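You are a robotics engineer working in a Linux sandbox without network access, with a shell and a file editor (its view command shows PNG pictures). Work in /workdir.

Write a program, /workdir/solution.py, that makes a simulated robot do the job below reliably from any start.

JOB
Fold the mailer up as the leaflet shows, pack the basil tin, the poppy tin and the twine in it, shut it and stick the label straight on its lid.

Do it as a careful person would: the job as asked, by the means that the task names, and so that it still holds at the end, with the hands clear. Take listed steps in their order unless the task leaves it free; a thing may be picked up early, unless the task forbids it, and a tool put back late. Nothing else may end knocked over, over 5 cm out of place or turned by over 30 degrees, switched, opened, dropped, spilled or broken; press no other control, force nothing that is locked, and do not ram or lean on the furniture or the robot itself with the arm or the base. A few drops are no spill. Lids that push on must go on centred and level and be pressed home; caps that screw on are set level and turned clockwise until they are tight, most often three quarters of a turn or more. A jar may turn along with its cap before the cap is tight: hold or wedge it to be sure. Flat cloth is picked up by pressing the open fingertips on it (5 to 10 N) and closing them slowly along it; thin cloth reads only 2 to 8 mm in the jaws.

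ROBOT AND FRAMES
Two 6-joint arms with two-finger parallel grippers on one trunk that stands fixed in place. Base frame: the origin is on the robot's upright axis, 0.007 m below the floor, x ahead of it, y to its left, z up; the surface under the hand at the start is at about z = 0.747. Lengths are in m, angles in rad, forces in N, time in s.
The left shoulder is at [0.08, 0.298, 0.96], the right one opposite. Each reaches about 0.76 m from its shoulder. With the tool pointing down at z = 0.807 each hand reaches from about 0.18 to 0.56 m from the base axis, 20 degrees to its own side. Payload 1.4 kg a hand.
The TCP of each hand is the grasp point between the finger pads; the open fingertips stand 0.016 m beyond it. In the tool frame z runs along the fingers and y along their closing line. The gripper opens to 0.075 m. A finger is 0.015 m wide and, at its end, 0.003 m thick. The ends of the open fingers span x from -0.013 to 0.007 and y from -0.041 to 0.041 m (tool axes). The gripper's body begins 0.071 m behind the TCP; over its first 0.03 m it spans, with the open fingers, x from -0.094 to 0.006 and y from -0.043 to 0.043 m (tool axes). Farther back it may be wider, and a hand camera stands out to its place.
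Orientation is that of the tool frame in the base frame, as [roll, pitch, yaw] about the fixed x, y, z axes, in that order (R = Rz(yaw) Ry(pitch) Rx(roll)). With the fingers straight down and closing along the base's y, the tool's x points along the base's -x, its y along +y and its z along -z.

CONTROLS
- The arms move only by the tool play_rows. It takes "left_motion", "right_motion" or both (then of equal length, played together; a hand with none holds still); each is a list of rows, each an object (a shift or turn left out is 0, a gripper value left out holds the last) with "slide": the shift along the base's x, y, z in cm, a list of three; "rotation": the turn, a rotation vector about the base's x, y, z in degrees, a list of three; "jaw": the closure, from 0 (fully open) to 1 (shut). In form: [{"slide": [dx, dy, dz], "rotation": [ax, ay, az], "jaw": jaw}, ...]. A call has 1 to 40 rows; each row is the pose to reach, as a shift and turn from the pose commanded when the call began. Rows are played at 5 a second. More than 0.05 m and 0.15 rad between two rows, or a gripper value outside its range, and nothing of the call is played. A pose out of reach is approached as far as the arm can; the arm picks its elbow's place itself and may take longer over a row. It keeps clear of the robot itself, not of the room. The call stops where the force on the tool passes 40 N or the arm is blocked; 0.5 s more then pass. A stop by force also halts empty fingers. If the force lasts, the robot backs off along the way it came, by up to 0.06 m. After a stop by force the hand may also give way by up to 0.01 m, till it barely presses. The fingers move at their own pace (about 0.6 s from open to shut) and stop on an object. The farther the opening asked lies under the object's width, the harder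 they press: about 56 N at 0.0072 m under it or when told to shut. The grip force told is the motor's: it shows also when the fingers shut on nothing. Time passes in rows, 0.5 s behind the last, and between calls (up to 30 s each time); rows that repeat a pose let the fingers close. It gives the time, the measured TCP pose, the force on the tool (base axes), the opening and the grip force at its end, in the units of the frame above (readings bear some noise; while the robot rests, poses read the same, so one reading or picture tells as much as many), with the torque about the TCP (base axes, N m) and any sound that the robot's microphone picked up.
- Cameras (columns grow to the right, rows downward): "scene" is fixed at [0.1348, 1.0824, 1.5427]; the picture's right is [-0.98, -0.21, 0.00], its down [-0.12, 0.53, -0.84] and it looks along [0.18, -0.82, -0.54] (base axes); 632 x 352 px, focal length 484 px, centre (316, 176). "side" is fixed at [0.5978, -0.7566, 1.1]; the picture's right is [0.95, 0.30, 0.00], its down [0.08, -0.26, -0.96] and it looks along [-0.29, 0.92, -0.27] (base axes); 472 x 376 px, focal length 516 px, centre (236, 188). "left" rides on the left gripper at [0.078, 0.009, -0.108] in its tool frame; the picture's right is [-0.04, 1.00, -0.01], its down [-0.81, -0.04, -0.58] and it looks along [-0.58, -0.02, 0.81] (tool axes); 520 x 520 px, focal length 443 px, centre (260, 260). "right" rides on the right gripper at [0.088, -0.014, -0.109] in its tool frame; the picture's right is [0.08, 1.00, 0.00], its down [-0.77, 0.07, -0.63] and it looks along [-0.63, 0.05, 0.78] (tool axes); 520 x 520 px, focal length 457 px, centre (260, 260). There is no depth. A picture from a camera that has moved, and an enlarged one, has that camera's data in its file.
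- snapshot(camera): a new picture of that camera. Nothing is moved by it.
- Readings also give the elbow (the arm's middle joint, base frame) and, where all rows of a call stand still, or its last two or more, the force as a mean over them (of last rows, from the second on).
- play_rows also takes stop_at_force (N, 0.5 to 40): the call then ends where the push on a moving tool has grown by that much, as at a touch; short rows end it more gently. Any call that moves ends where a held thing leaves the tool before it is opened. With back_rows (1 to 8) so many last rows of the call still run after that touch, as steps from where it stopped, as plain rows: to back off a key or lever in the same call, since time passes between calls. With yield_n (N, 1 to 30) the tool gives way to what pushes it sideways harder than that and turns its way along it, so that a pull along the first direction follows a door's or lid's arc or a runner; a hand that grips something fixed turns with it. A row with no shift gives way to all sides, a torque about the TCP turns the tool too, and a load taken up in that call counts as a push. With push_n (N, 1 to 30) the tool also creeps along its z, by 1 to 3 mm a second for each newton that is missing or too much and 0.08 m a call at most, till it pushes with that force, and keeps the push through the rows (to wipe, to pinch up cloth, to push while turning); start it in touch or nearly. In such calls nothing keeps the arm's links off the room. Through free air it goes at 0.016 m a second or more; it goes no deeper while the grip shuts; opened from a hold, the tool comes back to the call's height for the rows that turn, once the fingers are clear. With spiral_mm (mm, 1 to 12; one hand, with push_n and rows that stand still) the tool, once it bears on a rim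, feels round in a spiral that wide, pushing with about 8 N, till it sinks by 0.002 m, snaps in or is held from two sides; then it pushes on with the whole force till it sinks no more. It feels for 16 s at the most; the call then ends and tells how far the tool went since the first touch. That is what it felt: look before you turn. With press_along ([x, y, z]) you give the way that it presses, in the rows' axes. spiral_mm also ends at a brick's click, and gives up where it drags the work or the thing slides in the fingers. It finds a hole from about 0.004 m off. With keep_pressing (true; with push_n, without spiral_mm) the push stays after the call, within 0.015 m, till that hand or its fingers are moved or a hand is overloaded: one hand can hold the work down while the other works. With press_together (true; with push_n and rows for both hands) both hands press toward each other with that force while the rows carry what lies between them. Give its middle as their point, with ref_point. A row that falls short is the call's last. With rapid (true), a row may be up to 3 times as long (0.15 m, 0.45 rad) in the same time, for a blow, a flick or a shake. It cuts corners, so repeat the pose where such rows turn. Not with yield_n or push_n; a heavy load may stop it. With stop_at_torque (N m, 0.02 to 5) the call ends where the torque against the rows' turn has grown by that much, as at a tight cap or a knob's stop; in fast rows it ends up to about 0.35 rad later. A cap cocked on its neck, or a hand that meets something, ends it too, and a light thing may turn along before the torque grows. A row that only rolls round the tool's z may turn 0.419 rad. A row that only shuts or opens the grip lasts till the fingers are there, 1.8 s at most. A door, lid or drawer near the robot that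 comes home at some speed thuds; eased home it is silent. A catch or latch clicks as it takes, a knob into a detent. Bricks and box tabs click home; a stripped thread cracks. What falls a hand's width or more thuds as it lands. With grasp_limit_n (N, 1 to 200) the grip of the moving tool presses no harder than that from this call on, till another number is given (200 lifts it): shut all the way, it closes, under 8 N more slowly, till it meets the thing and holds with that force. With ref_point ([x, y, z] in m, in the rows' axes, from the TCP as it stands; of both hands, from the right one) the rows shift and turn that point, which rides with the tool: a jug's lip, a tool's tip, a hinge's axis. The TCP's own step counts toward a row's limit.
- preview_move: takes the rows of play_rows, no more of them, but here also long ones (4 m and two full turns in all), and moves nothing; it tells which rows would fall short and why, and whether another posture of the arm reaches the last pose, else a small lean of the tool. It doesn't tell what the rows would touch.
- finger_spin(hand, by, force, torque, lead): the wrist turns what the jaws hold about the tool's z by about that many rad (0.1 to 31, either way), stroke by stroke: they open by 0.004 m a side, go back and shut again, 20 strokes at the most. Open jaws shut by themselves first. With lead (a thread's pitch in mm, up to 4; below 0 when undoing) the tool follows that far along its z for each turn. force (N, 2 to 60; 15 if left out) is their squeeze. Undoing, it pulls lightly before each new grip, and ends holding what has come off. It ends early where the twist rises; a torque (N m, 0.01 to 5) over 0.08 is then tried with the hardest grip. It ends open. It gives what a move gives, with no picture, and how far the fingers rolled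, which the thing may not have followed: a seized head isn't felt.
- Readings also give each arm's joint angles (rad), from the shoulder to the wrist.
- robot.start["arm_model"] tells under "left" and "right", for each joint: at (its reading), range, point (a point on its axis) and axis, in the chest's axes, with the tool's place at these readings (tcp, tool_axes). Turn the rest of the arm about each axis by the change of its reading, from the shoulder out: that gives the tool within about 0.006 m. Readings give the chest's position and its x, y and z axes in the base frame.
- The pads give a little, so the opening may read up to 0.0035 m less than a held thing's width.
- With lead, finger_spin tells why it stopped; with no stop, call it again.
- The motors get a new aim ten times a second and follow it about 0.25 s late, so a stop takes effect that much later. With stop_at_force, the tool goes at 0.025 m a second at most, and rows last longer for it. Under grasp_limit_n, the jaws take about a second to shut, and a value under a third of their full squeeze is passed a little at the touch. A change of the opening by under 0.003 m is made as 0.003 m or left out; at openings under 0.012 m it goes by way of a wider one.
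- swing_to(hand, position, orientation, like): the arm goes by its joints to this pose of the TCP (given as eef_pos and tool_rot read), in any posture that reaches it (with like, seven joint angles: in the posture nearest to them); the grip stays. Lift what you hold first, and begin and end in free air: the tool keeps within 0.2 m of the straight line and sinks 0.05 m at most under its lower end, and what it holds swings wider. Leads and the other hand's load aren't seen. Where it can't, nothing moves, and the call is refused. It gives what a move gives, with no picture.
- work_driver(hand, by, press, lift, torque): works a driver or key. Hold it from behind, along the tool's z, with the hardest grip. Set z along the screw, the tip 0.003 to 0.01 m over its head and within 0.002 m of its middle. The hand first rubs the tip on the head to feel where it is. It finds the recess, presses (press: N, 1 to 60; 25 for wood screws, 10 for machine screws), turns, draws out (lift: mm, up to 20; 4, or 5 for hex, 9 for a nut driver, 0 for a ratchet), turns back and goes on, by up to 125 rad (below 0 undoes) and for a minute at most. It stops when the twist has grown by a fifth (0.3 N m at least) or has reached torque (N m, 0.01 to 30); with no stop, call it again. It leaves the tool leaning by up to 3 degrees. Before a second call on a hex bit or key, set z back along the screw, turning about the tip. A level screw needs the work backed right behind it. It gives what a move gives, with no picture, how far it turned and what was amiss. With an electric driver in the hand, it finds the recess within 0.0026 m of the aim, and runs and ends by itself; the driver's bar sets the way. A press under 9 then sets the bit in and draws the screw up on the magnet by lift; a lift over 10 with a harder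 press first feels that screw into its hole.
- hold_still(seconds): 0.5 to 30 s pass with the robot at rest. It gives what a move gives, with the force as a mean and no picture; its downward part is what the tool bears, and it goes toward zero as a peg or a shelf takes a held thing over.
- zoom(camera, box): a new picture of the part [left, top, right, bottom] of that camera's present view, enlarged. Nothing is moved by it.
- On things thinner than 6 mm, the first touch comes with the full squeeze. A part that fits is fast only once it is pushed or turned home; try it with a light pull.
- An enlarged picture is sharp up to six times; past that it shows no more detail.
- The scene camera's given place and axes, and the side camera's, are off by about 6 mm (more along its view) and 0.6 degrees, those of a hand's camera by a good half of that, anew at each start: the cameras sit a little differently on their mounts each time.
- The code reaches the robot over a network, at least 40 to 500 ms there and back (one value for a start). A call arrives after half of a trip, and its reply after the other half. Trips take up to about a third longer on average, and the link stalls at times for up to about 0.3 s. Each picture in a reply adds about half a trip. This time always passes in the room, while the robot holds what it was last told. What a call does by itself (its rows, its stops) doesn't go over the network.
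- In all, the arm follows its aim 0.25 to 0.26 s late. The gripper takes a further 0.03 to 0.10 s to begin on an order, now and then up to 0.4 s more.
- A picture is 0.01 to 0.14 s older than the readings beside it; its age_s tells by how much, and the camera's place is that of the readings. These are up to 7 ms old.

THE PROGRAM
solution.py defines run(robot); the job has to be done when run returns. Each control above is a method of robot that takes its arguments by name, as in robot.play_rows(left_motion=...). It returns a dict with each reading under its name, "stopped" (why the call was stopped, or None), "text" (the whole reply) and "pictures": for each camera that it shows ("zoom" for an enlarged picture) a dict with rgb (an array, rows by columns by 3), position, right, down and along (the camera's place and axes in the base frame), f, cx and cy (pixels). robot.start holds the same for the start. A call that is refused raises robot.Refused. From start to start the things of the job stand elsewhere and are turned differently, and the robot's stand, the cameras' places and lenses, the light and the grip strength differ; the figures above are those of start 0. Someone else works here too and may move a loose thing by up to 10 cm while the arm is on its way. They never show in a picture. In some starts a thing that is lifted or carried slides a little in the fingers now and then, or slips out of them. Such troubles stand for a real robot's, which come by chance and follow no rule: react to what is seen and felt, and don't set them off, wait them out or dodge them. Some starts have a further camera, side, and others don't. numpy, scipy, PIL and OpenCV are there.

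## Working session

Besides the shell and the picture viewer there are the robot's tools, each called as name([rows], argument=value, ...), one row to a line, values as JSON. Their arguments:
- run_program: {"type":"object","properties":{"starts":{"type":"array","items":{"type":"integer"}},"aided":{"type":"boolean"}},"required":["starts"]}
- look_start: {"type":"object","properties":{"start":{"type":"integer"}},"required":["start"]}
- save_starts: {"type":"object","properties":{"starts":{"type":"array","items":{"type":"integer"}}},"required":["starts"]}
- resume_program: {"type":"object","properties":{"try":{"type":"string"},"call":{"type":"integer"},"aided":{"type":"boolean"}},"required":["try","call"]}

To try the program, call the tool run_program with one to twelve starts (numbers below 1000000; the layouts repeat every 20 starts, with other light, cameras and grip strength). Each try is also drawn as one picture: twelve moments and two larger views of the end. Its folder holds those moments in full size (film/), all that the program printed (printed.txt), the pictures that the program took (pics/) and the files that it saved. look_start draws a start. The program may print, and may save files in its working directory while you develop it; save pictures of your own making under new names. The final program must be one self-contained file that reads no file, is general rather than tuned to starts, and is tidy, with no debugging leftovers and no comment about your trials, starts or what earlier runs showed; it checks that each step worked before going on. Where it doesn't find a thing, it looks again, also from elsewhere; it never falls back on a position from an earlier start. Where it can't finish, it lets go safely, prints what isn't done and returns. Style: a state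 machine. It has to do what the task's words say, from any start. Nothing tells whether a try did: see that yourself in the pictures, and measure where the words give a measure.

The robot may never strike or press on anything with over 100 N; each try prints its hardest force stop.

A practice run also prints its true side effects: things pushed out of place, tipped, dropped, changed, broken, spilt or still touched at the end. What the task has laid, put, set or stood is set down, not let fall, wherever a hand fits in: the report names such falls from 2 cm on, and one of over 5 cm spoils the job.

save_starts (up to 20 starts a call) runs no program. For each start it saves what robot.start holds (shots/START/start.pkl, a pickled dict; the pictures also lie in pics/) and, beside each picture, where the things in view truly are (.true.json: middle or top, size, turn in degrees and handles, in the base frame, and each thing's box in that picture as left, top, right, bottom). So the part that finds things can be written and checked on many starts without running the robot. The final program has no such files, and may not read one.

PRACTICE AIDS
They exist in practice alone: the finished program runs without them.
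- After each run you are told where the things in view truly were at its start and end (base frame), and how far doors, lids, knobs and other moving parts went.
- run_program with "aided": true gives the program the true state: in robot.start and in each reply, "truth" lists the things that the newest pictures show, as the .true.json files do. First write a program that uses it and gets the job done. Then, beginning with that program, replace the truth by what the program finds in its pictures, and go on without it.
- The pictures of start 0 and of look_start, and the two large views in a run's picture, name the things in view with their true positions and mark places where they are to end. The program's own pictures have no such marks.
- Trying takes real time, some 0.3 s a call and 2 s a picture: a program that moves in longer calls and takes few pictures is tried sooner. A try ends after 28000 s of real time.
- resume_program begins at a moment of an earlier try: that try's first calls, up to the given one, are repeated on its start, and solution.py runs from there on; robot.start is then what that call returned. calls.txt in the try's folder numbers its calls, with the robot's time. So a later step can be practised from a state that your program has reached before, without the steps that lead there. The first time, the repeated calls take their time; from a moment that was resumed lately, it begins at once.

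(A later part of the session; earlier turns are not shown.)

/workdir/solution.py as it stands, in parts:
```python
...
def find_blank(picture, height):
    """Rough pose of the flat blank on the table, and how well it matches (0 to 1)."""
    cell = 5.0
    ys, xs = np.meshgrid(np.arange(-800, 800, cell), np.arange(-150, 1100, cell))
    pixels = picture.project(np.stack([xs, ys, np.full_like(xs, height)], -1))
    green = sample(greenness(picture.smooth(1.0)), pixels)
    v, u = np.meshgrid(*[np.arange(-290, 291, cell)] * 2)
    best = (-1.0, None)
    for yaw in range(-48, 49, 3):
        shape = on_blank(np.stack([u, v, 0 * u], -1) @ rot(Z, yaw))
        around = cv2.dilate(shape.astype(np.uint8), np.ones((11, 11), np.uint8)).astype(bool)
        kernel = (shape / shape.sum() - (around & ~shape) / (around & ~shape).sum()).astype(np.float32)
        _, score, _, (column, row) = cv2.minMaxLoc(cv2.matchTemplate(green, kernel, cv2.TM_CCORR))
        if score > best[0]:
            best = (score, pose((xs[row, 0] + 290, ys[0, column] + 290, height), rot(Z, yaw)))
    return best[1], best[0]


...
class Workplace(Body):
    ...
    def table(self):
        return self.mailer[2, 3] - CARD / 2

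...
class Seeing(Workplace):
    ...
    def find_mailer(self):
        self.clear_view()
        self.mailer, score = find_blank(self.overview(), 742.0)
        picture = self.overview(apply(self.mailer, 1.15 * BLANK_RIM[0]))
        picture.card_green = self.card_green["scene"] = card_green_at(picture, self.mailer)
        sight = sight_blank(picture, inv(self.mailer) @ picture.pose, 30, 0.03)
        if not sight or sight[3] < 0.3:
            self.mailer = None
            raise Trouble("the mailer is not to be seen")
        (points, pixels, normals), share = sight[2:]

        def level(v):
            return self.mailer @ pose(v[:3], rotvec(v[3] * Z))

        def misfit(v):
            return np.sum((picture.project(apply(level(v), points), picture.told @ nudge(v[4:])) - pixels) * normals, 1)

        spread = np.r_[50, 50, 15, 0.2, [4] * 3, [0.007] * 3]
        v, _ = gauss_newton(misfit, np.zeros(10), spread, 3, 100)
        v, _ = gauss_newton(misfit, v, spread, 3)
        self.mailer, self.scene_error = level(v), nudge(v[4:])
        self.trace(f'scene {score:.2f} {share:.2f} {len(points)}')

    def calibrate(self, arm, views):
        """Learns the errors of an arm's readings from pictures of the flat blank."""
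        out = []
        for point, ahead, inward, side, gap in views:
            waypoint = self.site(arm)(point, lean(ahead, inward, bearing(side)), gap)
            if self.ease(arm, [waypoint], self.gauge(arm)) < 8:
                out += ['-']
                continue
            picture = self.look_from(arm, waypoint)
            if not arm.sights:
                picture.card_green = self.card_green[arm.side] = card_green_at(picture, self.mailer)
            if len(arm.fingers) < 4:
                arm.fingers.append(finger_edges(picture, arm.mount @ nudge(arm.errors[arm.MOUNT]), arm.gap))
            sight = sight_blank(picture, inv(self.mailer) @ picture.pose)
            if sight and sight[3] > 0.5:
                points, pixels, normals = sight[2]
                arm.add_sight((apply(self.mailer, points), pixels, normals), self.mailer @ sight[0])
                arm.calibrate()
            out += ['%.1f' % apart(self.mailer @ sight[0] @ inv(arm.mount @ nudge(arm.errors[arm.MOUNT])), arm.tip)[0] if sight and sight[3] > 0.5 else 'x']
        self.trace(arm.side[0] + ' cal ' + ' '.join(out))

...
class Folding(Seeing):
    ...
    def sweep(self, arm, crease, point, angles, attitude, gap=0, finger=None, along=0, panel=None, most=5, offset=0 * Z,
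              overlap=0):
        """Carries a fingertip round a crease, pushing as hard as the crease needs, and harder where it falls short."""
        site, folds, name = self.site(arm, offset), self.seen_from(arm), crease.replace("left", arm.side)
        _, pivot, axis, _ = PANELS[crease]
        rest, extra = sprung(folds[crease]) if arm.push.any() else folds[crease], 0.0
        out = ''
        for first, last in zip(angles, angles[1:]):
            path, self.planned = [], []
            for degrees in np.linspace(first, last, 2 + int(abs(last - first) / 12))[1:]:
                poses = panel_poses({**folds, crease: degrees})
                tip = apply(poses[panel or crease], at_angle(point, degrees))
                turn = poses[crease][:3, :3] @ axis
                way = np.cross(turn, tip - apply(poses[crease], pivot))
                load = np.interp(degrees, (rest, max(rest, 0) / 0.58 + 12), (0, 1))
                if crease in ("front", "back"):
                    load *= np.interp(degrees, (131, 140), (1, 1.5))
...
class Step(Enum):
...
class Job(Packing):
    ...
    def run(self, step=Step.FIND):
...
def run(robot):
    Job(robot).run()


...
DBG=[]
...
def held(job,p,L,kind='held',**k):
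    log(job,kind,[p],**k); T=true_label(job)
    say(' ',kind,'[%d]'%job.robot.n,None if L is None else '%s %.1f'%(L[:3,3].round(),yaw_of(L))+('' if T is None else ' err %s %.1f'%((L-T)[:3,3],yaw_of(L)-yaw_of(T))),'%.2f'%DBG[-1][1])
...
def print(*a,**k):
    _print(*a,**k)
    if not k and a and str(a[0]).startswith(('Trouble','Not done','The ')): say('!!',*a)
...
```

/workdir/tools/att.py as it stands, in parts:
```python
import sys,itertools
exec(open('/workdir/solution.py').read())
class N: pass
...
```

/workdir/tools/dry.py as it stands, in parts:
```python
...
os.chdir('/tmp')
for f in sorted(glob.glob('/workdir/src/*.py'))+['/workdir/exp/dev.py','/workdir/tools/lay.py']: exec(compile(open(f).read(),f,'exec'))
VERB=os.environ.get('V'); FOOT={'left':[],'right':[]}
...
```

```bash
cd /workdir; cat src/h_pack.py src/i_main.py
```

```text
# ---------------------------------------------------- packing and labelling

# Where each thing goes in the mailer; how far the fingers lean there to pass between the front wall and the lid;
# and how far short of its place it is lowered, to be slid between the others.
BERTHS = {"basil tin": (vec(11, -46, 0), 43, 0), "poppy tin": (vec(11, 46, 0), 43, 0), "twine": (vec(-11, 0, 0), 31, 7)}
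LABEL_PLACE = pose((0, -17, 54.8))


class Packing(Folding):
    def grip(self, foot, tilt, heading, lift=0.0):
        """Fingertip pose for a drum that stands on this point."""
        turn = rot(Z, heading)
        return pose(foot + turn @ (tilt / 7, 0, 5 + tilt / 18 + lift), turn @ pointing(*lean(tilt, 0, -X)))

    def best_grip(self, name, foot, tilts):
        """The easiest grip of a thing at this point: its ease, tilt and heading."""
        arm, room, options = self.left, self.gauge(self.left, name), []
        for tilt, heading in product(tilts, range(-135, 136, 15)):
            waypoints = [(self.grip(foot, tilt, heading, lift), OPEN) for lift in (0, 40)]
            ease = min(15, self.ease(arm, waypoints, room))
            if ease > -20:
                points, radii = arm.balls(arm.joints_for(waypoints[0][0]), OPEN)
                ahead = (points[:, 0] + radii - 0.3 * (points[:, 2] - self.table)).max()
                ease = min(ease, max(600, foot[0] + 45) - ahead)
            options.append((ease - abs(heading) / 30, ease, tilt, heading))
        return max(options, key=lambda option: option[0])[1:]

    def foot(self, name):
        return vec(*self.goods[name].top[:2], self.table)

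    def find_again(self, name):
        """Looks at a thing from near by, and further afield if it has gone."""
        for turned in 0, 45, -45:
            if name not in self.goods:
                self.find_goods([name])
            picture = self.view(self.left, self.goods[name].top, 230, turned)
            del self.goods[name]
            self.goods.update(self.goods_in(picture))
            if name in self.goods:
                return
        raise Trouble(f"the {name} is not to be seen")

    def reach_for(self, name, tilt, heading):
        """Brings the open fingers over a thing, and gives its foot as it shows from there."""
        arm, foot = self.left, self.foot(name)
        self.travel(arm, (self.grip(foot, tilt, heading, 40), OPEN))
        seen, across = self.goods_in(self.look(arm)).get(name), rot(Z, heading) @ Y
        if seen and np.hypot(*(seen.top - foot)[:2]) < 22:
            return foot + across * (across @ (seen.top - foot))
        self.find_again(name)
        if np.linalg.norm(self.foot(name) - foot) > 10:
            raise Trouble(f"the {name} has moved")
        self.travel(arm, (self.grip(self.foot(name), tilt, heading, 40), OPEN))
        return self.foot(name)

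    def pick_up(self, name, tilt, heading):
        arm, foot, radius = self.left, self.reach_for(name, tilt, heading), self.goods[name].radius
        self.move({arm: [self.grip(foot, tilt, heading, 18)]})
        self.settle(arm, tolerance=2)
        self.move({arm: [self.grip(foot, tilt, heading)]}, 40)
        if arm.short()[2] > -9:
            self.settle(arm, tolerance=2, tries=2)
        if np.linalg.norm(arm.short()) < 8:
            self.move({arm: [0.0] * 4}, grasp_limit_n=20)
        self.trace(f'{name} tilt {tilt} heading {heading} gap {arm.gap:.1f} of {2 * radius:.1f} short {arm.short().round()}')
        self.glance('gripped')
        if not -9 < arm.gap - 2 * radius < 5:
            self.move({arm: [OPEN, OPEN, self.grip(foot, tilt, heading, 40)]})
            raise Trouble(f"the fingers missed the {name}")
        del self.goods[name]
        around = [foot + rot(Z, degrees) @ (radius - 10, 0, 10) for degrees in range(0, 360, 60)]
        arm.carrying, arm.taken_at = [(*point, 10) for point in apply(inv(arm.goal), around)], arm.goal
        self.move({arm: [self.grip(foot, tilt, heading, 35)]})

    def set_down(self, name, foot, tilt, heading, height, short=0):
        arm, entry = self.left, foot - short * rot(Z, heading) @ X
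        self.travel(arm, (self.grip(entry, tilt, heading, height), 0.0), 120)
        self.settle(arm, tolerance=2)
        width, arm.carrying = arm.gap, []
        if width < 25:
            raise Trouble(f"the {name} slipped out of the fingers")
        self.move({arm: [self.grip(entry, tilt, heading, 8)]}, 50)
        self.settle(arm, tolerance=2, tries=1)
        self.move({arm: [self.grip(foot, tilt, heading, 5), self.grip(foot, tilt, heading), -1.5 * Z]}, 30)
        self.trace(f'{name} down, short {arm.short().round()}')
        self.glance('down')
        self.goods[name] = Good(foot + 20 * Z, width / 2 + 1)
        self.move({arm: [0 * Z] + [width + 7] * 3}, grasp_limit_n=200)
        self.move({arm: [self.grip(foot, tilt, heading, height)]})

    def park(self, name, zones):
        """Moves a thing to a free place outside the zones, where it is easy to take again."""
        self.find_again(name)
        ease, tilt, heading = self.best_grip(name, self.foot(name), (20, 35, 45, 5, -18))
        others = [good for other, good in self.goods.items() if other != name]
        places = [vec(x, y, self.table) for x, y in product(range(350, 561, 35), range(250, 581, 30))]
        places.sort(key=lambda place: place[1] + 0.3 * abs(place[0] - 470))
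        for spare, place in product((35, 25), places):
            if zone_distance(zones, place) < spare or any(good.distance(place[None]) < 1.8 * spare for good in others):
                continue
            there, later = (self.best_grip(name, place, [t]) for t in (tilt, BERTHS[name][1]))
            if min(ease, there[0], later[0]) > 0:
                self.pick_up(name, tilt, heading)
                return self.set_down(name, place, *there[1:], 35)
        raise Trouble(f"the {name} can't be moved aside")

    def packed(self, name, in_berth=False):
        """Whether a thing lies in the mailer, or even in its berth, where it leaves room for the flap and the rest."""
        if name not in self.goods:
            return False
        x, y, _ = apply(inv(self.mailer), self.goods[name].top)
        return abs(x) < 45 and abs(y) < 88 and not (in_berth and (x < -23 or abs(y - BERTHS[name][0][1]) > 15))

    def shove(self, name):
        """Slides a thing that lies in the mailer to its berth, with the fingertips on its top."""
        arm, site, berth = self.left, self.site(self.left), BERTHS[name][0]
        x, y, _ = apply(inv(self.mailer), self.goods[name].top)

        def over(x, y, z):
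            return site((x, y, z), lean(np.interp(x, (-30, -11, 11, 30), (16, 30, 42, 52)), 0, -X))

        pull, = site.force(*2.5 * unit(berth - (x, y, 0)))
        self.travel(arm, over(x, y, 75))
        self.move({arm: [over(x, y, 32)]})
        self.settle(arm, tolerance=2)
        self.move({arm: [over(x, y, 24), -4 * Z, over(*berth[:2], 24) + (pull - 4 * Z,), 0 * Z, over(*berth[:2], 75)]}, 30)
        self.goods[name].top = apply(self.mailer, berth + 20 * Z)

    def pack(self, name):
        (berth, tilt, short), yaw = BERTHS[name], yaw_of(self.mailer)
        self.travel(self.right, self.rest(self.right))
        self.find_again(name)
        if not self.packed(name):
            ease, _, heading = self.best_grip(name, self.foot(name), [tilt])
            if ease < 2:
                return self.park(name, [apply(self.mailer, LEFT_ROOM)])
            self.pick_up(name, tilt, heading)
            beside, *across = (self.grip(apply(self.mailer, (berth[0] - 18, y, 0)), tilt, yaw, lift)
                               for y, lift in ((190, 42), (165, 74), (berth[1], 74)))
            self.travel(self.left, (beside, 0.0), 120)
            self.move({self.left: across}, 100)
            self.set_down(name, apply(self.mailer, berth + CARD / 2 * Z), tilt, yaw, 70, short)
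        elif not self.packed(name, in_berth=True):
            self.shove(name)
        self.goods.update(self.goods_in(self.view(self.left, self.goods[name].top, 230)))

    def take_label(self):
        """Peels the label off the feeder by its near end. Gives the fingertips' pose in the label's frame."""
        arm, target = self.right, self.mailer @ LABEL_PLACE
        self.travel(self.left, self.site(self.left)((10, 190, 150), lean(0, 30, Y), OPEN))
        self.find_feeder()
        room, label, options = self.gauge(arm, "feeder", "arm"), self.feeder, []
        places = (label, -70, 30), (label, -31, 1), (label, -15, 70), (target, -15, 75), (target, -60, 25), (target, -27, 22)
        for camera, swivel in product((-Y, Y), range(-30, 36, 5)):
            R = rot(Y, 32) @ rot(Z, swivel) @ pointing(X, camera)
            ease = self.ease(arm, [(frame @ pose((x, 0, z), R), 24) for frame, x, z in places], room)
            options.append((min(12, ease) - abs(swivel) / 10, R, swivel, camera))
        _, R, swivel, camera = max(options, key=lambda option: option[0])

        def at(x, z):
            return self.feeder @ pose((x, 0, z), R)

        self.travel(arm, (at(-70, 40), OPEN))
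        nearer = self.label_in(self.look(arm), label)
        if nearer is None:
            self.find_feeder()
            self.travel(arm, (at(-70, 40), OPEN))
        else:
            self.feeder = nearer
        self.move({arm: [(at(-70, 15), 40.0), (at(-52, 1), 24.0)]})
        self.settle(arm)
        self.move({arm: [at(-31, 1)]}, 40)
        self.settle(arm)
        self.move({arm: [12.0, (at(-31, 3), 6.0), (at(-31, 5), 0.0), 0.0, 0.0]}, grasp_limit_n=40)
        self.trace(f'label swivel {swivel} {camera[1]} gap {arm.gap:.1f}')
        self.move({arm: [at(x, z) for x, z in ((-30, 8), (-27, 20), (-20, 35), (-15, 55), (-15, 80))]}, 20)
        hanging = inv(pose(R=R)) @ pose(R=rot(Y, 38)) @ pose(31 * X)
        arm.carrying, arm.taken_at = [(*apply(hanging, (x, y, 0)), 12) for x, y in product((-11, 31), (-18, 18))], at(-31, 8)
        return pose(R=R), hanging

    def label_near(self, picture, expected):
        fits = (fit_label(picture, self.arms, expected @ hinge(-31 * X, Z, askew), vec(8, 10, 3, 0.04, 0.08, 0.2))
                for askew in (0, 15, -15))
        label = next((fit for fit in fits if fit is not None), None)
        self.held(picture, label, expected=expected)
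        return label

    def held_label(self, hanging):
        """The label as it hangs from the fingers, seen from above together with the lid; or None."""
        for turned in 0, 45, -45:
            expected = self.right.tip @ hanging
            picture = self.view(self.left, apply(expected, 20 * X), 240, turned)
            label = self.label_near(picture, expected)
            if label is not None:
                self.measure([picture])
                return label

    def stick_label(self, attempt):
        arm, helper = self.right, self.left
        (grip, hanging), aim = self.take_label(), self.mailer @ LABEL_PLACE

        def at(x, z):
            return aim @ pose((x, 0, z)) @ grip

        self.travel(arm, (at(-15, 75), 0.0), 120)
        for _ in range(3):
            self.settle(arm)
            label = self.held_label(hanging)
            if label is None:
                raise Trouble("the label is not in the fingers")
            edge = pose(apply(label, 42.5 * X), rot(Z, np.degrees(np.arctan2(-label[0, 1], label[1, 1]))))
            wanted = self.mailer @ LABEL_PLACE @ pose(42.5 * X)
            edge[2, 3] = wanted[2, 3]
            aim = wanted @ inv(edge) @ pose(-arm.short() * (1, 1, 0)) @ aim
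            self.trace('label off %s %.1f' % ((inv(wanted) @ edge)[:2, 3], yaw_of(inv(wanted) @ edge)))
            self.move({arm: [at(-15, 72)]})
            if np.all(apart(edge, wanted) < vec(6, 0.05)):
                break
        site = Site(self.mailer @ LABEL_PLACE, helper)
        self.travel(helper, site((15, 110, 90), SIDEWAYS, 30))
        for x, z in (-18, 55), (-19, 41), (-26, 26), (-31, 10):
            self.move({arm: [at(x, z)]}, 25)
            self.settle(arm, tries=2)
        arm.carrying = []
        self.move({helper: [site((18, 70, 60), SIDEWAYS, 30), site((20, 0, 15), SIDEWAYS, 30)]}, 150)
        self.move({helper: [site((20, 0, 3), SIDEWAYS, 30), -10 * Z]}, 30)
        self.move({arm: [8.0, 8.0]})
        self.move({arm: [at(-38, 10), at(-47, 12), at(-64, 25)]}, 20)
        self.release(helper)
        self.labelled = True

    def rub_label(self, attempt):
        """Presses the label down all over, where it is seen to lie."""
        arm, upright, wanted = self.left, lean(0, 12, Y), self.mailer @ LABEL_PLACE
        self.travel(self.right, self.rest(self.right))
        label = self.label_near(self.view(arm, wanted[:3, 3], 240, 45 * attempt), wanted)
        if label is None:
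            raise Trouble("the label is not on the lid")
        site = Site(pose((*label[:2, 3], wanted[2, 3]), rot(Z, yaw_of(label))), arm)
        self.travel(arm, site((0, -16, 20), upright))
        for x, y in product((0, -30, 30), (-16, 16)):
            self.move({arm: [site((x, y, 12), upright), site((x, y, 3), upright), -10 * Z, 0 * Z, site((x, y, 12), upright)]}, 80)
        self.rubbed = True
        print("The label lies {:.0f} mm and {:.0f} degrees from its place.".format(*vec(1, 57.3) * apart(site.frame, wanted)))


# ------------------------------------------------------- the state machine

# The room that the left hand needs beside the mailer.
LEFT_ROOM = np.array([(-120, 0, 0), (-120, 255, 0), (-35, 293, 0), (35, 293, 0), (270, 243, 0), (270, 0, 0)])
# Where the mailer is to lie for each part of the work: how far ahead, at how far left of its middle; the turns that
# will do, the best one first; and the right border of the room that has to be free of the feeder.
STATIONS = {"flat": (320, 0, (5, 2, 8, 0), [(68, -268), (68, -170), (225, -155), (280, -95), (280, 0)]),
            "front": (390, 0, (3, 0, -3, -6, -9), [(68, -268), (68, -165), (110, -160), (175, -150), (235, -95), (235, 0)]),
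            "back": (336, 0, (6, 4), [(45, -380), (45, -285), (72, -275), (72, -170), (225, -155), (225, 0)]),
            "right ears": (368, -130, (0, -3, -6, -9, -12), [(92, -378), (92, -245), (142, -245), (142, 0)]),
            "left ears": (368, 130, (0, 3, -3), [(70, -268), (70, -165), (130, -160), (130, 0)]),
            "left side": (404, 100, (0, -3, -6, -9), [(70, -240), (70, -165), (110, -160), (110, 0)]),
            "right side": (398, -100, (0, -3, -6, -9, -12, -15), [(92, -378), (92, -160), (110, -160), (110, 0)]),
            "box": (385, 0, (0,), [(85, -190), (85, 0)])}


class Step(Enum):
    FIND = "finding the things"
    CLEAR = "making room beside the blank"
    SQUARE = "laying the blank square"
    LIFT = "lifting the lid off the table"
    FRONT = "raising the front wall"
    BACK = "raising the back wall"
    RIGHT_EARS = "folding the right ears in"
    LEFT_EARS = "folding the left ears in"
    LEFT_SIDE = "closing the left side"
    RIGHT_SIDE = "closing the right side"
    BASIL = "packing the basil tin"
    POPPY = "packing the poppy tin"
    TWINE = "packing the twine"
    WING = "folding the lid's right wing in"
    FLAP = "folding the lid's left wing and its flap in"
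    SHUT = "shutting the lid"
    HOME = "pressing the lid home"
    LABEL = "sticking the label on"
    RUB = "pressing the label down"
    DONE = "done"


class Job(Packing):
    def __init__(self, robot):
        super().__init__(robot)
        self.stations, self.attempts, self.mishaps = None, Counter(), (Trouble, robot.Refused, ValueError, LookupError)
        self.squared = self.wing_folded = self.labelled = self.rubbed = False
        self.lid_rise = np.inf

    def choose_stations(self):
        """Puts each station as near to the table's middle as the feeder allows."""
        _, y, z = self.mailer[:3, 3]
        feeder = apply(self.feeder, surface([(-43, -30), (-20, -60), (100, -60), (100, 60), (-20, 60), (-43, 30)], 6))

        def nearest(ahead, left, turns, border):
            def cost(station):
                crowding = within([(-130, 0), (-130, border[0][1]), *border], apply(inv(station), feeder)).sum()
                return 12 * crowding + abs(station[1, 3] - np.clip(y, -15, 10)) + 6 * abs(yaw_of(station) - turns[0])

            return min((pose((ahead + left * np.sin(np.radians(yaw)), side, z), rot(Z, yaw))
                        for side, yaw in product(range(-15, 221, 5), turns)), key=cost)

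        self.stations = {name: nearest(*needs) for name, needs in STATIONS.items()}
        # At the front wall the right wrist comes near to the trunk.
        tip, _ = Site(self.stations["front"], self.right)((-95, 32, 10), lean(32, 8, Y))
        wrist = self.right.chain.frames(self.right.joints_for(tip))[1][-3]
        self.stations["front"][0, 3] += max(0, 185 - wrist[0])

    def find(self, attempt):
        self.find_things(attempt)
        self.choose_stations()

    def zones(self):
        """Outlines on the table that the blank and the left hand will pass over."""
        card = np.vstack([apply(mailer, BLANK_RIM[0][::10]) for mailer in (self.mailer, self.stations["flat"])])
        return [card] + [apply(station, LEFT_ROOM) for station in self.stations.values()]

    def in_the_way(self):
        names = [name for name, good in self.goods.items() if zone_distance(self.zones(), good.top) < good.radius]
        return sorted(names, key=lambda name: -self.best_grip(name, self.foot(name), (20, 45))[0])

    def square(self, attempt):
        self.bring(self.stations["flat"])
        for arm in self.arms:
            self.travel(self.other(arm), self.rest(self.other(arm)))
            self.calibrate(arm, CALIBRATION_VIEWS[1:])
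        self.squared = True

    def front_up(self):
        """Whether the front wall has been folded so far over that it stands upright, which bends its ears outward."""
        ears = (self.folds["left front ear"] + self.folds["right front ear"]) / 2
        return self.folds["front"] > 80 and (ears < -24 or self.attempts[Step.FRONT] > 3)

    def ears_in(self, side):
        return min(self.folds[side + " front ear"], self.folds[side + " back ear"]) >= EAR_IN

    def plan(self):
        """For each step: what does it, what shows that it is done, and how often it may be tried."""
        left, right, folds = self.left, self.right, self.folds
        return {
            Step.FIND: (self.find, lambda: self.stations, 3),
            Step.CLEAR: (lambda _: self.park(self.in_the_way()[0], self.zones()), lambda: self.attempts[Step.CLEAR] > 6 or not self.in_the_way(), 8),
            Step.SQUARE: (self.square, lambda: self.squared, 5),
            Step.FRONT: (self.raise_front, self.front_up, 6),
            Step.LIFT: (self.lift_back, lambda: folds["back"] > 22, 9),
            Step.BACK: (self.raise_back, lambda: folds["back"] > 65, 4),
            Step.LEFT_EARS: (lambda _: self.fold_ears(left), lambda: self.ears_in("left"), 4),
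            Step.RIGHT_EARS: (lambda _: self.fold_ears(right), lambda: self.ears_in("right"), 4),
            Step.LEFT_SIDE: (lambda _: self.close_side(left), lambda: "left inner" in self.fixed, 9),
            Step.RIGHT_SIDE: (lambda _: self.close_side(right), lambda: "right inner" in self.fixed, 9),
            **{step: (lambda _, name=name: self.pack(name), partial(self.packed, name, self.attempts[step] < 5), 7)
               for step, name in zip((Step.BASIL, Step.POPPY, Step.TWINE), GOODS)},
            Step.WING: (self.bend_right_wing, lambda: self.wing_folded and folds["right wing"] > 60, 5),
            Step.FLAP: (self.bend_flap, lambda: folds["flap"] > 35, 4),
            Step.SHUT: (self.shut_lid, lambda: folds["back"] + folds["lid"] > 174, 6),
            Step.HOME: (self.press_home, lambda: self.lid_rise < 5, 3),
            Step.LABEL: (self.stick_label, lambda: self.labelled, 3),
            Step.RUB: (self.rub_label, lambda: self.rubbed, 3),
        }

    def let_go(self):
        """Stops pressing, puts back what is carried, opens the fingers and draws them back."""
        for arm in self.arms:
            with suppress(*self.mishaps):
                if arm.carrying:
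                    self.travel(arm, (pose(60 * Z) @ arm.taken_at, 0.0), 120)
                    self.move({arm: [arm.taken_at]}, 40)
            with suppress(*self.mishaps):
                arm.carrying = []
                self.move({arm: [0 * Z, min(OPEN, arm.gap + 16)]})
                if self.gauge(arm)(arm.q, arm.gap) < 8:
                    self.move({arm: [arm.goal @ pose(-45 * Z)]})
        for arm in self.arms + self.arms[:1]:
            with suppress(*self.mishaps):
                self.travel(arm, self.rest(arm))

    def run(self, step=Step.FIND):
        steps, attempts = list(Step), self.attempts
        while step is not Step.DONE:
            act, done, limit = self.plan()[step]
            if done():
                step = steps[steps.index(step) + 1]
            elif attempts[step] == limit:
                print("Not done:", "; ".join(later.value for later in steps[steps.index(step):-1]))
                break
            else:
                self.checkpoint(step, attempts[step])
                try:
                    act(attempts[step])
                    if step is not Step.FIND and step is not Step.CLEAR:
                        self.survey()
                except self.mishaps as trouble:
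                    print(f"Trouble in {step.value}: {trouble}")
                    self.let_go()
                    with suppress(*self.mishaps):
                        if self.stations:
                            self.survey()
                attempts[step] += 1
        self.let_go()


def run(robot):
    Job(robot).run()
```

```bash
cd /workdir; cat > tools/head.txt <<'EOF'
"""Folds a flat mailer into a box, packs two tins and the twine, shuts the lid and sticks the label on.

The job is a state machine (Step, Job.plan, Job.run). Each state has an action, a check that tells from pictures,
touch or sound whether it is done, and a number of attempts. After each action the mailer's place and folds are
measured anew by fitting a hinged model of its panels to the hand cameras' pictures. The flat blank also serves as
the target on which the errors of the arms' readings are learned.

Lengths are in mm, forces in N, fold and hand angles in degrees, joint angles in rad.
"""

EOF
cat > tools/final.py <<'EOF'
import glob, re, sys, ast
src=''.join(open(f).read().strip('\n')+'\n\n\n' for f in sorted(glob.glob('/workdir/src/*.py')))
def sub(a,b):
    global src
    assert src.count(a)==1,(a,src.count(a)); src=src.replace(a,b)
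sub("path, self.planned = [], []","path = []")
sub("""        label = next((fit for fit in fits if fit is not None), None)
        self.held(picture, label, expected=expected)
        return label
""","""        return next((fit for fit in fits if fit is not None), None)
""")
sub("self.mailer, score = find_blank(","self.mailer = find_blank(")
sub("    return best[1], best[0]\n","    return best[1]\n")
sub("Rough pose of the flat blank on the table, and how well it matches (0 to 1).","Rough pose of the flat blank on the table.")
sub("(points, pixels, normals), share = sight[2:]","points, pixels, normals = sight[2]")
sub("abs(swivel) / 10, R, swivel, camera))","abs(swivel) / 10, R))")
sub("_, R, swivel, camera = max(","_, R = max(")
sub("""    def run(self, step=Step.FIND):
        steps, attempts = list(Step), self.attempts
""","""    def run(self):
        step, steps, attempts = Step.FIND, list(Step), self.attempts
""")
drop=re.compile(r"""\s*(self\.(trace|glance|checkpoint|fitted|held)\(|self\.planned|DBG\.append|out = (''|\[\])$|out \+= )""")
src='\n'.join(l for l in src.split('\n') if not drop.match(l))
src=open('/workdir/tools/head.txt').read()+src.strip('\n')+'\n'
ast.parse(src)
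open(sys.argv[1] if len(sys.argv)>1 else '/workdir/solution.py','w').write(src)
# lint: unused names
tree=ast.parse(src)
for fn in ast.walk(tree):
    if isinstance(fn,ast.FunctionDef):
        st={n.id for n in ast.walk(fn) if isinstance(n,ast.Name) and isinstance(n.ctx,ast.Store)}|{a.arg for a in fn.args.args}
        ld={n.id for n in ast.walk(fn) if isinstance(n,ast.Name) and isinstance(n.ctx,(ast.Load,ast.Del))}
        u=st-ld-{'_','self','attempt'}
        if u: print('unused in',fn.name,u)
        if len(re.findall(r'\b'+fn.name+r'\b',src))<2 and not fn.name.startswith('__'): print('unused function',fn.name)
for n in set(re.findall(r'\b[A-Z][A-Z_]{2,}\b',src)):
    if len(re.findall(r'\b'+n+r'\b',src))<2: print('unused const',n)
for n in set(re.findall(r'self\.(\w+)',src)):
    if len(re.findall(r'\b'+n+r'\b',src))<2: print('lone attr',n)
for n in tree.body:
    if isinstance(n,(ast.Import,ast.ImportFrom)):
        for a in n.names:
            if len(re.findall(r'\b'+(a.asname or a.name)+r'\b',src))<2: print('unused import',a.name)
L=src.split('\n'); print(len(L),'lines; over 120:',sum(len(l)>120 for l in L),'longest',max(map(len,L)))
EOF
python3 tools/final.py /tmp/final.py; grep -n "trace\|glance\|DBG\|planned\|robot.grip" /tmp/final.py; awk 'length>120{print FILENAME": "FNR": "length}' src/*.py | wc -l; python3 -m pyflakes /tmp/final.py 2>&1 | head
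```

```text
unused in fitted {'share'}
unused in tuck_side {'site'}
unused const BORDER_CONSTANT
unused const MORPH_OPEN
unused const BORDER_REPLICATE
unused const INTER_LINEAR
unused const MORPH_ELLIPSE
unused const MORPH_BLACKHAT
unused const RETR_EXTERNAL
unused const TM_CCORR
unused const CHAIN_APPROX_NONE
2198 lines; over 120: 44 longest 149
47
python3.13: No module named pyflakes
```

```bash
cd /workdir; ls runs | tail -5; ./show 083 BASIL LABEL 2>&1 | cut -c1-220 | head -120
```

```text
081_start135
081_start136
081_start137
082_start121
083_start123
sed: can't read /workdir/runs/083/trace.txt: No such file or directory
```

```bash
cd /workdir; cat show; ./show 083_start123 BASIL LABEL 2>&1 | cut -c1-260 | head -120
```

```text
#!/bin/bash
# show RUN FROM TO
sed -n "/^$2/,/^$3/p" /workdir/runs/$1/trace.txt | grep -v "held thing\|lid gap 2" | sed 's/ q \[.*//; s/| err [-0-9.]* [-0-9.]* [-0-9.]*/|/; s/ [LR][TI]=[0-9]*\/[0-9]*//g; s/  */ /g' | cut -c1-${4:-150}
BASIL #0 call 489 t 0
 goods [493] b[359 -63]err[-4 2]
 goods [496] b[360 -64]err[-3 2]
 goods [504] b[404 -57]err[-1 3]
 fit [509] 0.83 moved -0 0 0.1 | 
POPPY #0 call 509 t 1132
 goods [513] p[482 310]err[1 5]
 goods [516] p[479 311]err[-2 5]
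 poppy tin tilt 43 heading 15 gap 42.9 of 43.6 short [-1. -2. 0.]
 poppy tin down, short [ 1. -1. 0.]
 goods [534] p[394 33]err[-2 4]
 fit [539] 0.84 moved -0 1 -0.1 | 
TWINE #0 call 539 t 1197
 goods [543] t[378 338]err[1 5]
 goods [546] t[377 337]err[1 3]
 unsettled [552] [6. 2. 1.] [6. 1. 2.]
 twine tilt 31 heading 0 gap 39.3 of 40.0 short [-5. -2. -1.]
 twine down, short [ 1. -1. -1.]
 goods [566] p[396 37]err[-2 4] b[405 -58]err[-3 3] t[368 -13]err[-3 4]
 fit [571] 0.85 moved -0 -0 -0.1 | 
WING #0 call 571 t 1265
 fit [579] 0.87 moved -1 1 -0.0 | 
 right wing 45:3.0/2 90:3.4/9 135:5.0/-13
 wing gap 0.0
!! Trouble in folding the lid's right wing in: the fingers missed the right wing
 fit [597] 0.76 moved -3 2 -0.9 RW=22 | 
WING #1 call 597 t 1327
 fit [605] 0.87 moved -1 0 -1.5 | 
 right wing 45:2.9/-2 90:2.6/-2 135:2.0/1
 wing gap 5.8
 fit [620] 0.85 moved 1 3 0.3 RW=99 | 
FLAP #0 call 620 t 1373
 fit [628] 0.91 moved 1 0 -0.1 | 
 left wing 45:3.0/-2 90:2.6/-1 135:2.1/0
 wing gap 6.2
 flap 18:4.9/5 32:5.5/11 48:7.0/-6 65:6.0/-7 85:4.6/-2 105:4.0/-2
 fit [654] 0.86 moved 3 -6 1.1 Fl=56 LW=106 | 
SHUT #0 call 654 t 1448
 lid 25 [ 9. 1. -1.] [664] d [ 0 -3 0] 0.4 Fl=116 L=26 B=91 LBE=90 LI=99 LO=90 LW=103 LT=80 RW=93 LFE=90 F=89
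 lid 78 [1. 1. 4.] [673] d [ 0 -3 0] 0.6 Fl=97 L=81
 fit [682] 0.82 moved -4 -4 0.1 L=101 Fl=87 | 
HOME #0 call 682 t 1500
 lid rise -2.5 at 57.8
 fit [698] 0.78 moved 1 0 -0.2 | 
LABEL #0 call 698 t 1536
```

```bash
cd /workdir; awk 'length>120{print FNR": "$0}' /tmp/final.py
```

```text
239:     """Points along all the panels' rims: with their outward normals, their panels' numbers and whether the card is cut there."""
514:         """The rims' pixels, their outward normals and lengths there, how wide their cut faces show, and which are in view."""
544:         return RIM_PANELS[keep], points[keep], found[keep], across[keep] * np.where(RIM_CUT[keep], 1, 0.5)[:, None], wanted.sum()
556:             for view, (panels, points, found, across, _), shift in zip(views, matches, v[20:].reshape(-1, 3))]) / (1.5 + reach / 3)
578:             moves = [pose(s * step * way) for s, way in product((1, -1), (X, Y))] + [pose(R=rot(Z, s * step / 2.5)) for s in (1, -1)]
580:                 before, mailer = mailer, max([mailer] + [mailer @ move for move in moves], key=lambda T: score(T, folds))
591:             folds = max(options, key=lambda new: score(mailer, new, shifts) - min(200, 5 * abs(new[name] - folds[name])))
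639:     return sample(image.astype(np.float32), cell[::-1] + np.multiply.outer(radii, np.c_[np.cos(angles), np.sin(angles)]))
643:     """Middles of the tins' tops: pale discs with green leaves, in a purple rim for basil and an orange one for poppy."""
683:         parts = [part / part.sum() for part in (label, dark & (local[..., 1] > 30), dark & (local[..., 1] < -30), dark & (local[..., 0] > 43))]
687:         scores = (light - np.mean(darks, 0) - np.ptp(darks, 0) / 2) * (shares[0] > 0.7) * (shares.min(0) > 0.3) * (green < 0.18)
822:             q = least_squares(misfit, np.clip(q, *bounds), lambda q: np.vstack([self.levers(q), 15 * self.chain.jacobian(q)[3:]]),
832:         links = np.vstack([np.linspace(wrist, elbow, 7), centre - 45 * swing, centre - 74 * swing, wrist + 10 * pitch, wrist - 10 * pitch])
833:         return (np.vstack([apply(self.tip_at(q, 0, self.errors), hand[:, :3]), apply(self.base_error(self.errors), links)]),
926:                  "jaw": float(np.clip(1 - gap / OPEN, 0, 1))} for T, gap in (row[arm] for row in chunk)] for arm in aims}
940:             elif stopped or ended and any(apart(arm.read, chunk[-1][arm][0])[0] > 35 and not arm.push.any() for arm in aims):
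951:                                               orientation=Rotation.from_matrix(arm.aim[:3, :3]).as_euler("xyz").tolist()))
995:                     aims[arm] = [(np.where(back, arm.lead(q, arm.way, arm.push), arm.q + arm.lag + short), arm.gap_aim)] * 2
1067:     return np.minimum(box_distance(local, (-20, -61, -99), (101, 61, 2)), box_distance(local, (-43, -31, -2), (0, 31, 2)))
1172:         """Takes a picture of a point from above, with the camera's bearing as near to the given one as there is room."""
1191: SEARCH_PLACES = (480, 280), (320, 300), (640, 330), (470, 480), (600, 120), (400, 40), (280, 480), (620, 520), (250, 130)
1193: SPRUNG_OPEN = [{side + " outer": 52, side + " top": 30, side + " inner": 74} for side in ("left", "right")] + [{"lid": 48, "flap": 60}]
1270:         guesses = [{**guess, "floor": tipped} for guess in guesses for tipped in [0] + [guess["back"] - 4] * bool(15 < guess["back"] < 42)]
1288:                 pictures.append(self.overview(card_points(self.mailer, self.folds)[:, None] + np.outer((-100, 100), X + Y)))
1308:         places += [(vec(x, y, self.table + 75), 360) for x, y in ((480, -290), (400, -420), (640, -420), (640, -180), (340, -200))]
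1330: CREASE = {"front": 215, "back": 215, "lid": 195, "flap": 185, "ear": 22, "outer": 110, "top": 105, "inner": 105, "wing": 95}
1419:                 push = CREASE[crease.split()[-1]] * load / np.linalg.norm(way) + extra * min(1, 3 * load) * (last > first)
1465:         self.work(arm, [site(edge, attitude(0), gap, out) + site.force(*(-push * out - 2 * Z)), site.force(*(-push * out))])
1467:         self.sweep(arm, crease, edge, angles, attitude, gap, out, push, None, 1, offset - across * (across @ arm.short()))
1487:         self.move({arm: [site((155, 160, 12), fork(0), 70, lower), site((155, 150, 0), fork(0), 70, lower), -1.5 * Z]}, 30)
1570:         self.move({arm: [24.0, self.lid_grip(arm, rest / 2 + 45, 0, 0.6), 0.0, 0.0, self.lid_grip(arm, 90), -4 * Z]}, grasp_limit_n=40)
1605:         self.sweep(arm, "left outer", (0, 192, -1.5), (14, 40, 65, 92), attitude, ramp((35, 85), (0, 48)), -Y, 0, "left inner", 2)
1608:             self.sweep(arm, "left top", lambda a: (-2, 196 + a / 22, -1.5), angles, turning((0, 34, 30, 0), (80, 34, 6, 0)), 48,
1620:         self.sweep(arm, "left outer", point, (max(8, rest - 10), 80, 92), attitude, ramp((60, 92), (OPEN, 55)), Y, most=2)
1698:         self.sweep(arm, "left wing", (164, 124, -3), [rest - 10] + [a for a in (45, 90) if a > rest + 15] + [135], attitude,
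1722:         self.sweep(arm, "flap", (251, 25, -3), (-15, 18, 32, 48, 65, 85, 105), attitude, ramp((0, 60, 105), (0, 45, 52)), -X,
1755:         self.work(arm, [step(first, flap) for flap in (rest + 5, 90, 102)] + [step(first + 3, 110), step(first + 6, 116)])
1922:         self.move({arm: [over(x, y, 24), -4 * Z, over(*berth[:2], 24) + (pull - 4 * Z,), 0 * Z, over(*berth[:2], 75)]}, 30)
1949:         places = (label, -70, 30), (label, -31, 1), (label, -15, 70), (target, -15, 75), (target, -60, 25), (target, -27, 22)
1973:         arm.carrying, arm.taken_at = [(*apply(hanging, (x, y, 0)), 12) for x, y in product((-11, 31), (-18, 18))], at(-31, 8)
2034:             self.move({arm: [site((x, y, 12), upright), site((x, y, 3), upright), -10 * Z, 0 * Z, site((x, y, 12), upright)]}, 80)
2036:         print("The label lies {:.0f} mm and {:.0f} degrees from its place.".format(*vec(1, 57.3) * apart(site.frame, wanted)))
2046:             "front": (390, 0, (3, 0, -3, -6, -9), [(68, -268), (68, -165), (110, -160), (175, -150), (235, -95), (235, 0)]),
2137:             Step.CLEAR: (lambda _: self.park(self.in_the_way()[0], self.zones()), lambda: self.attempts[Step.CLEAR] > 6 or not self.in_the_way(), 8),
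```

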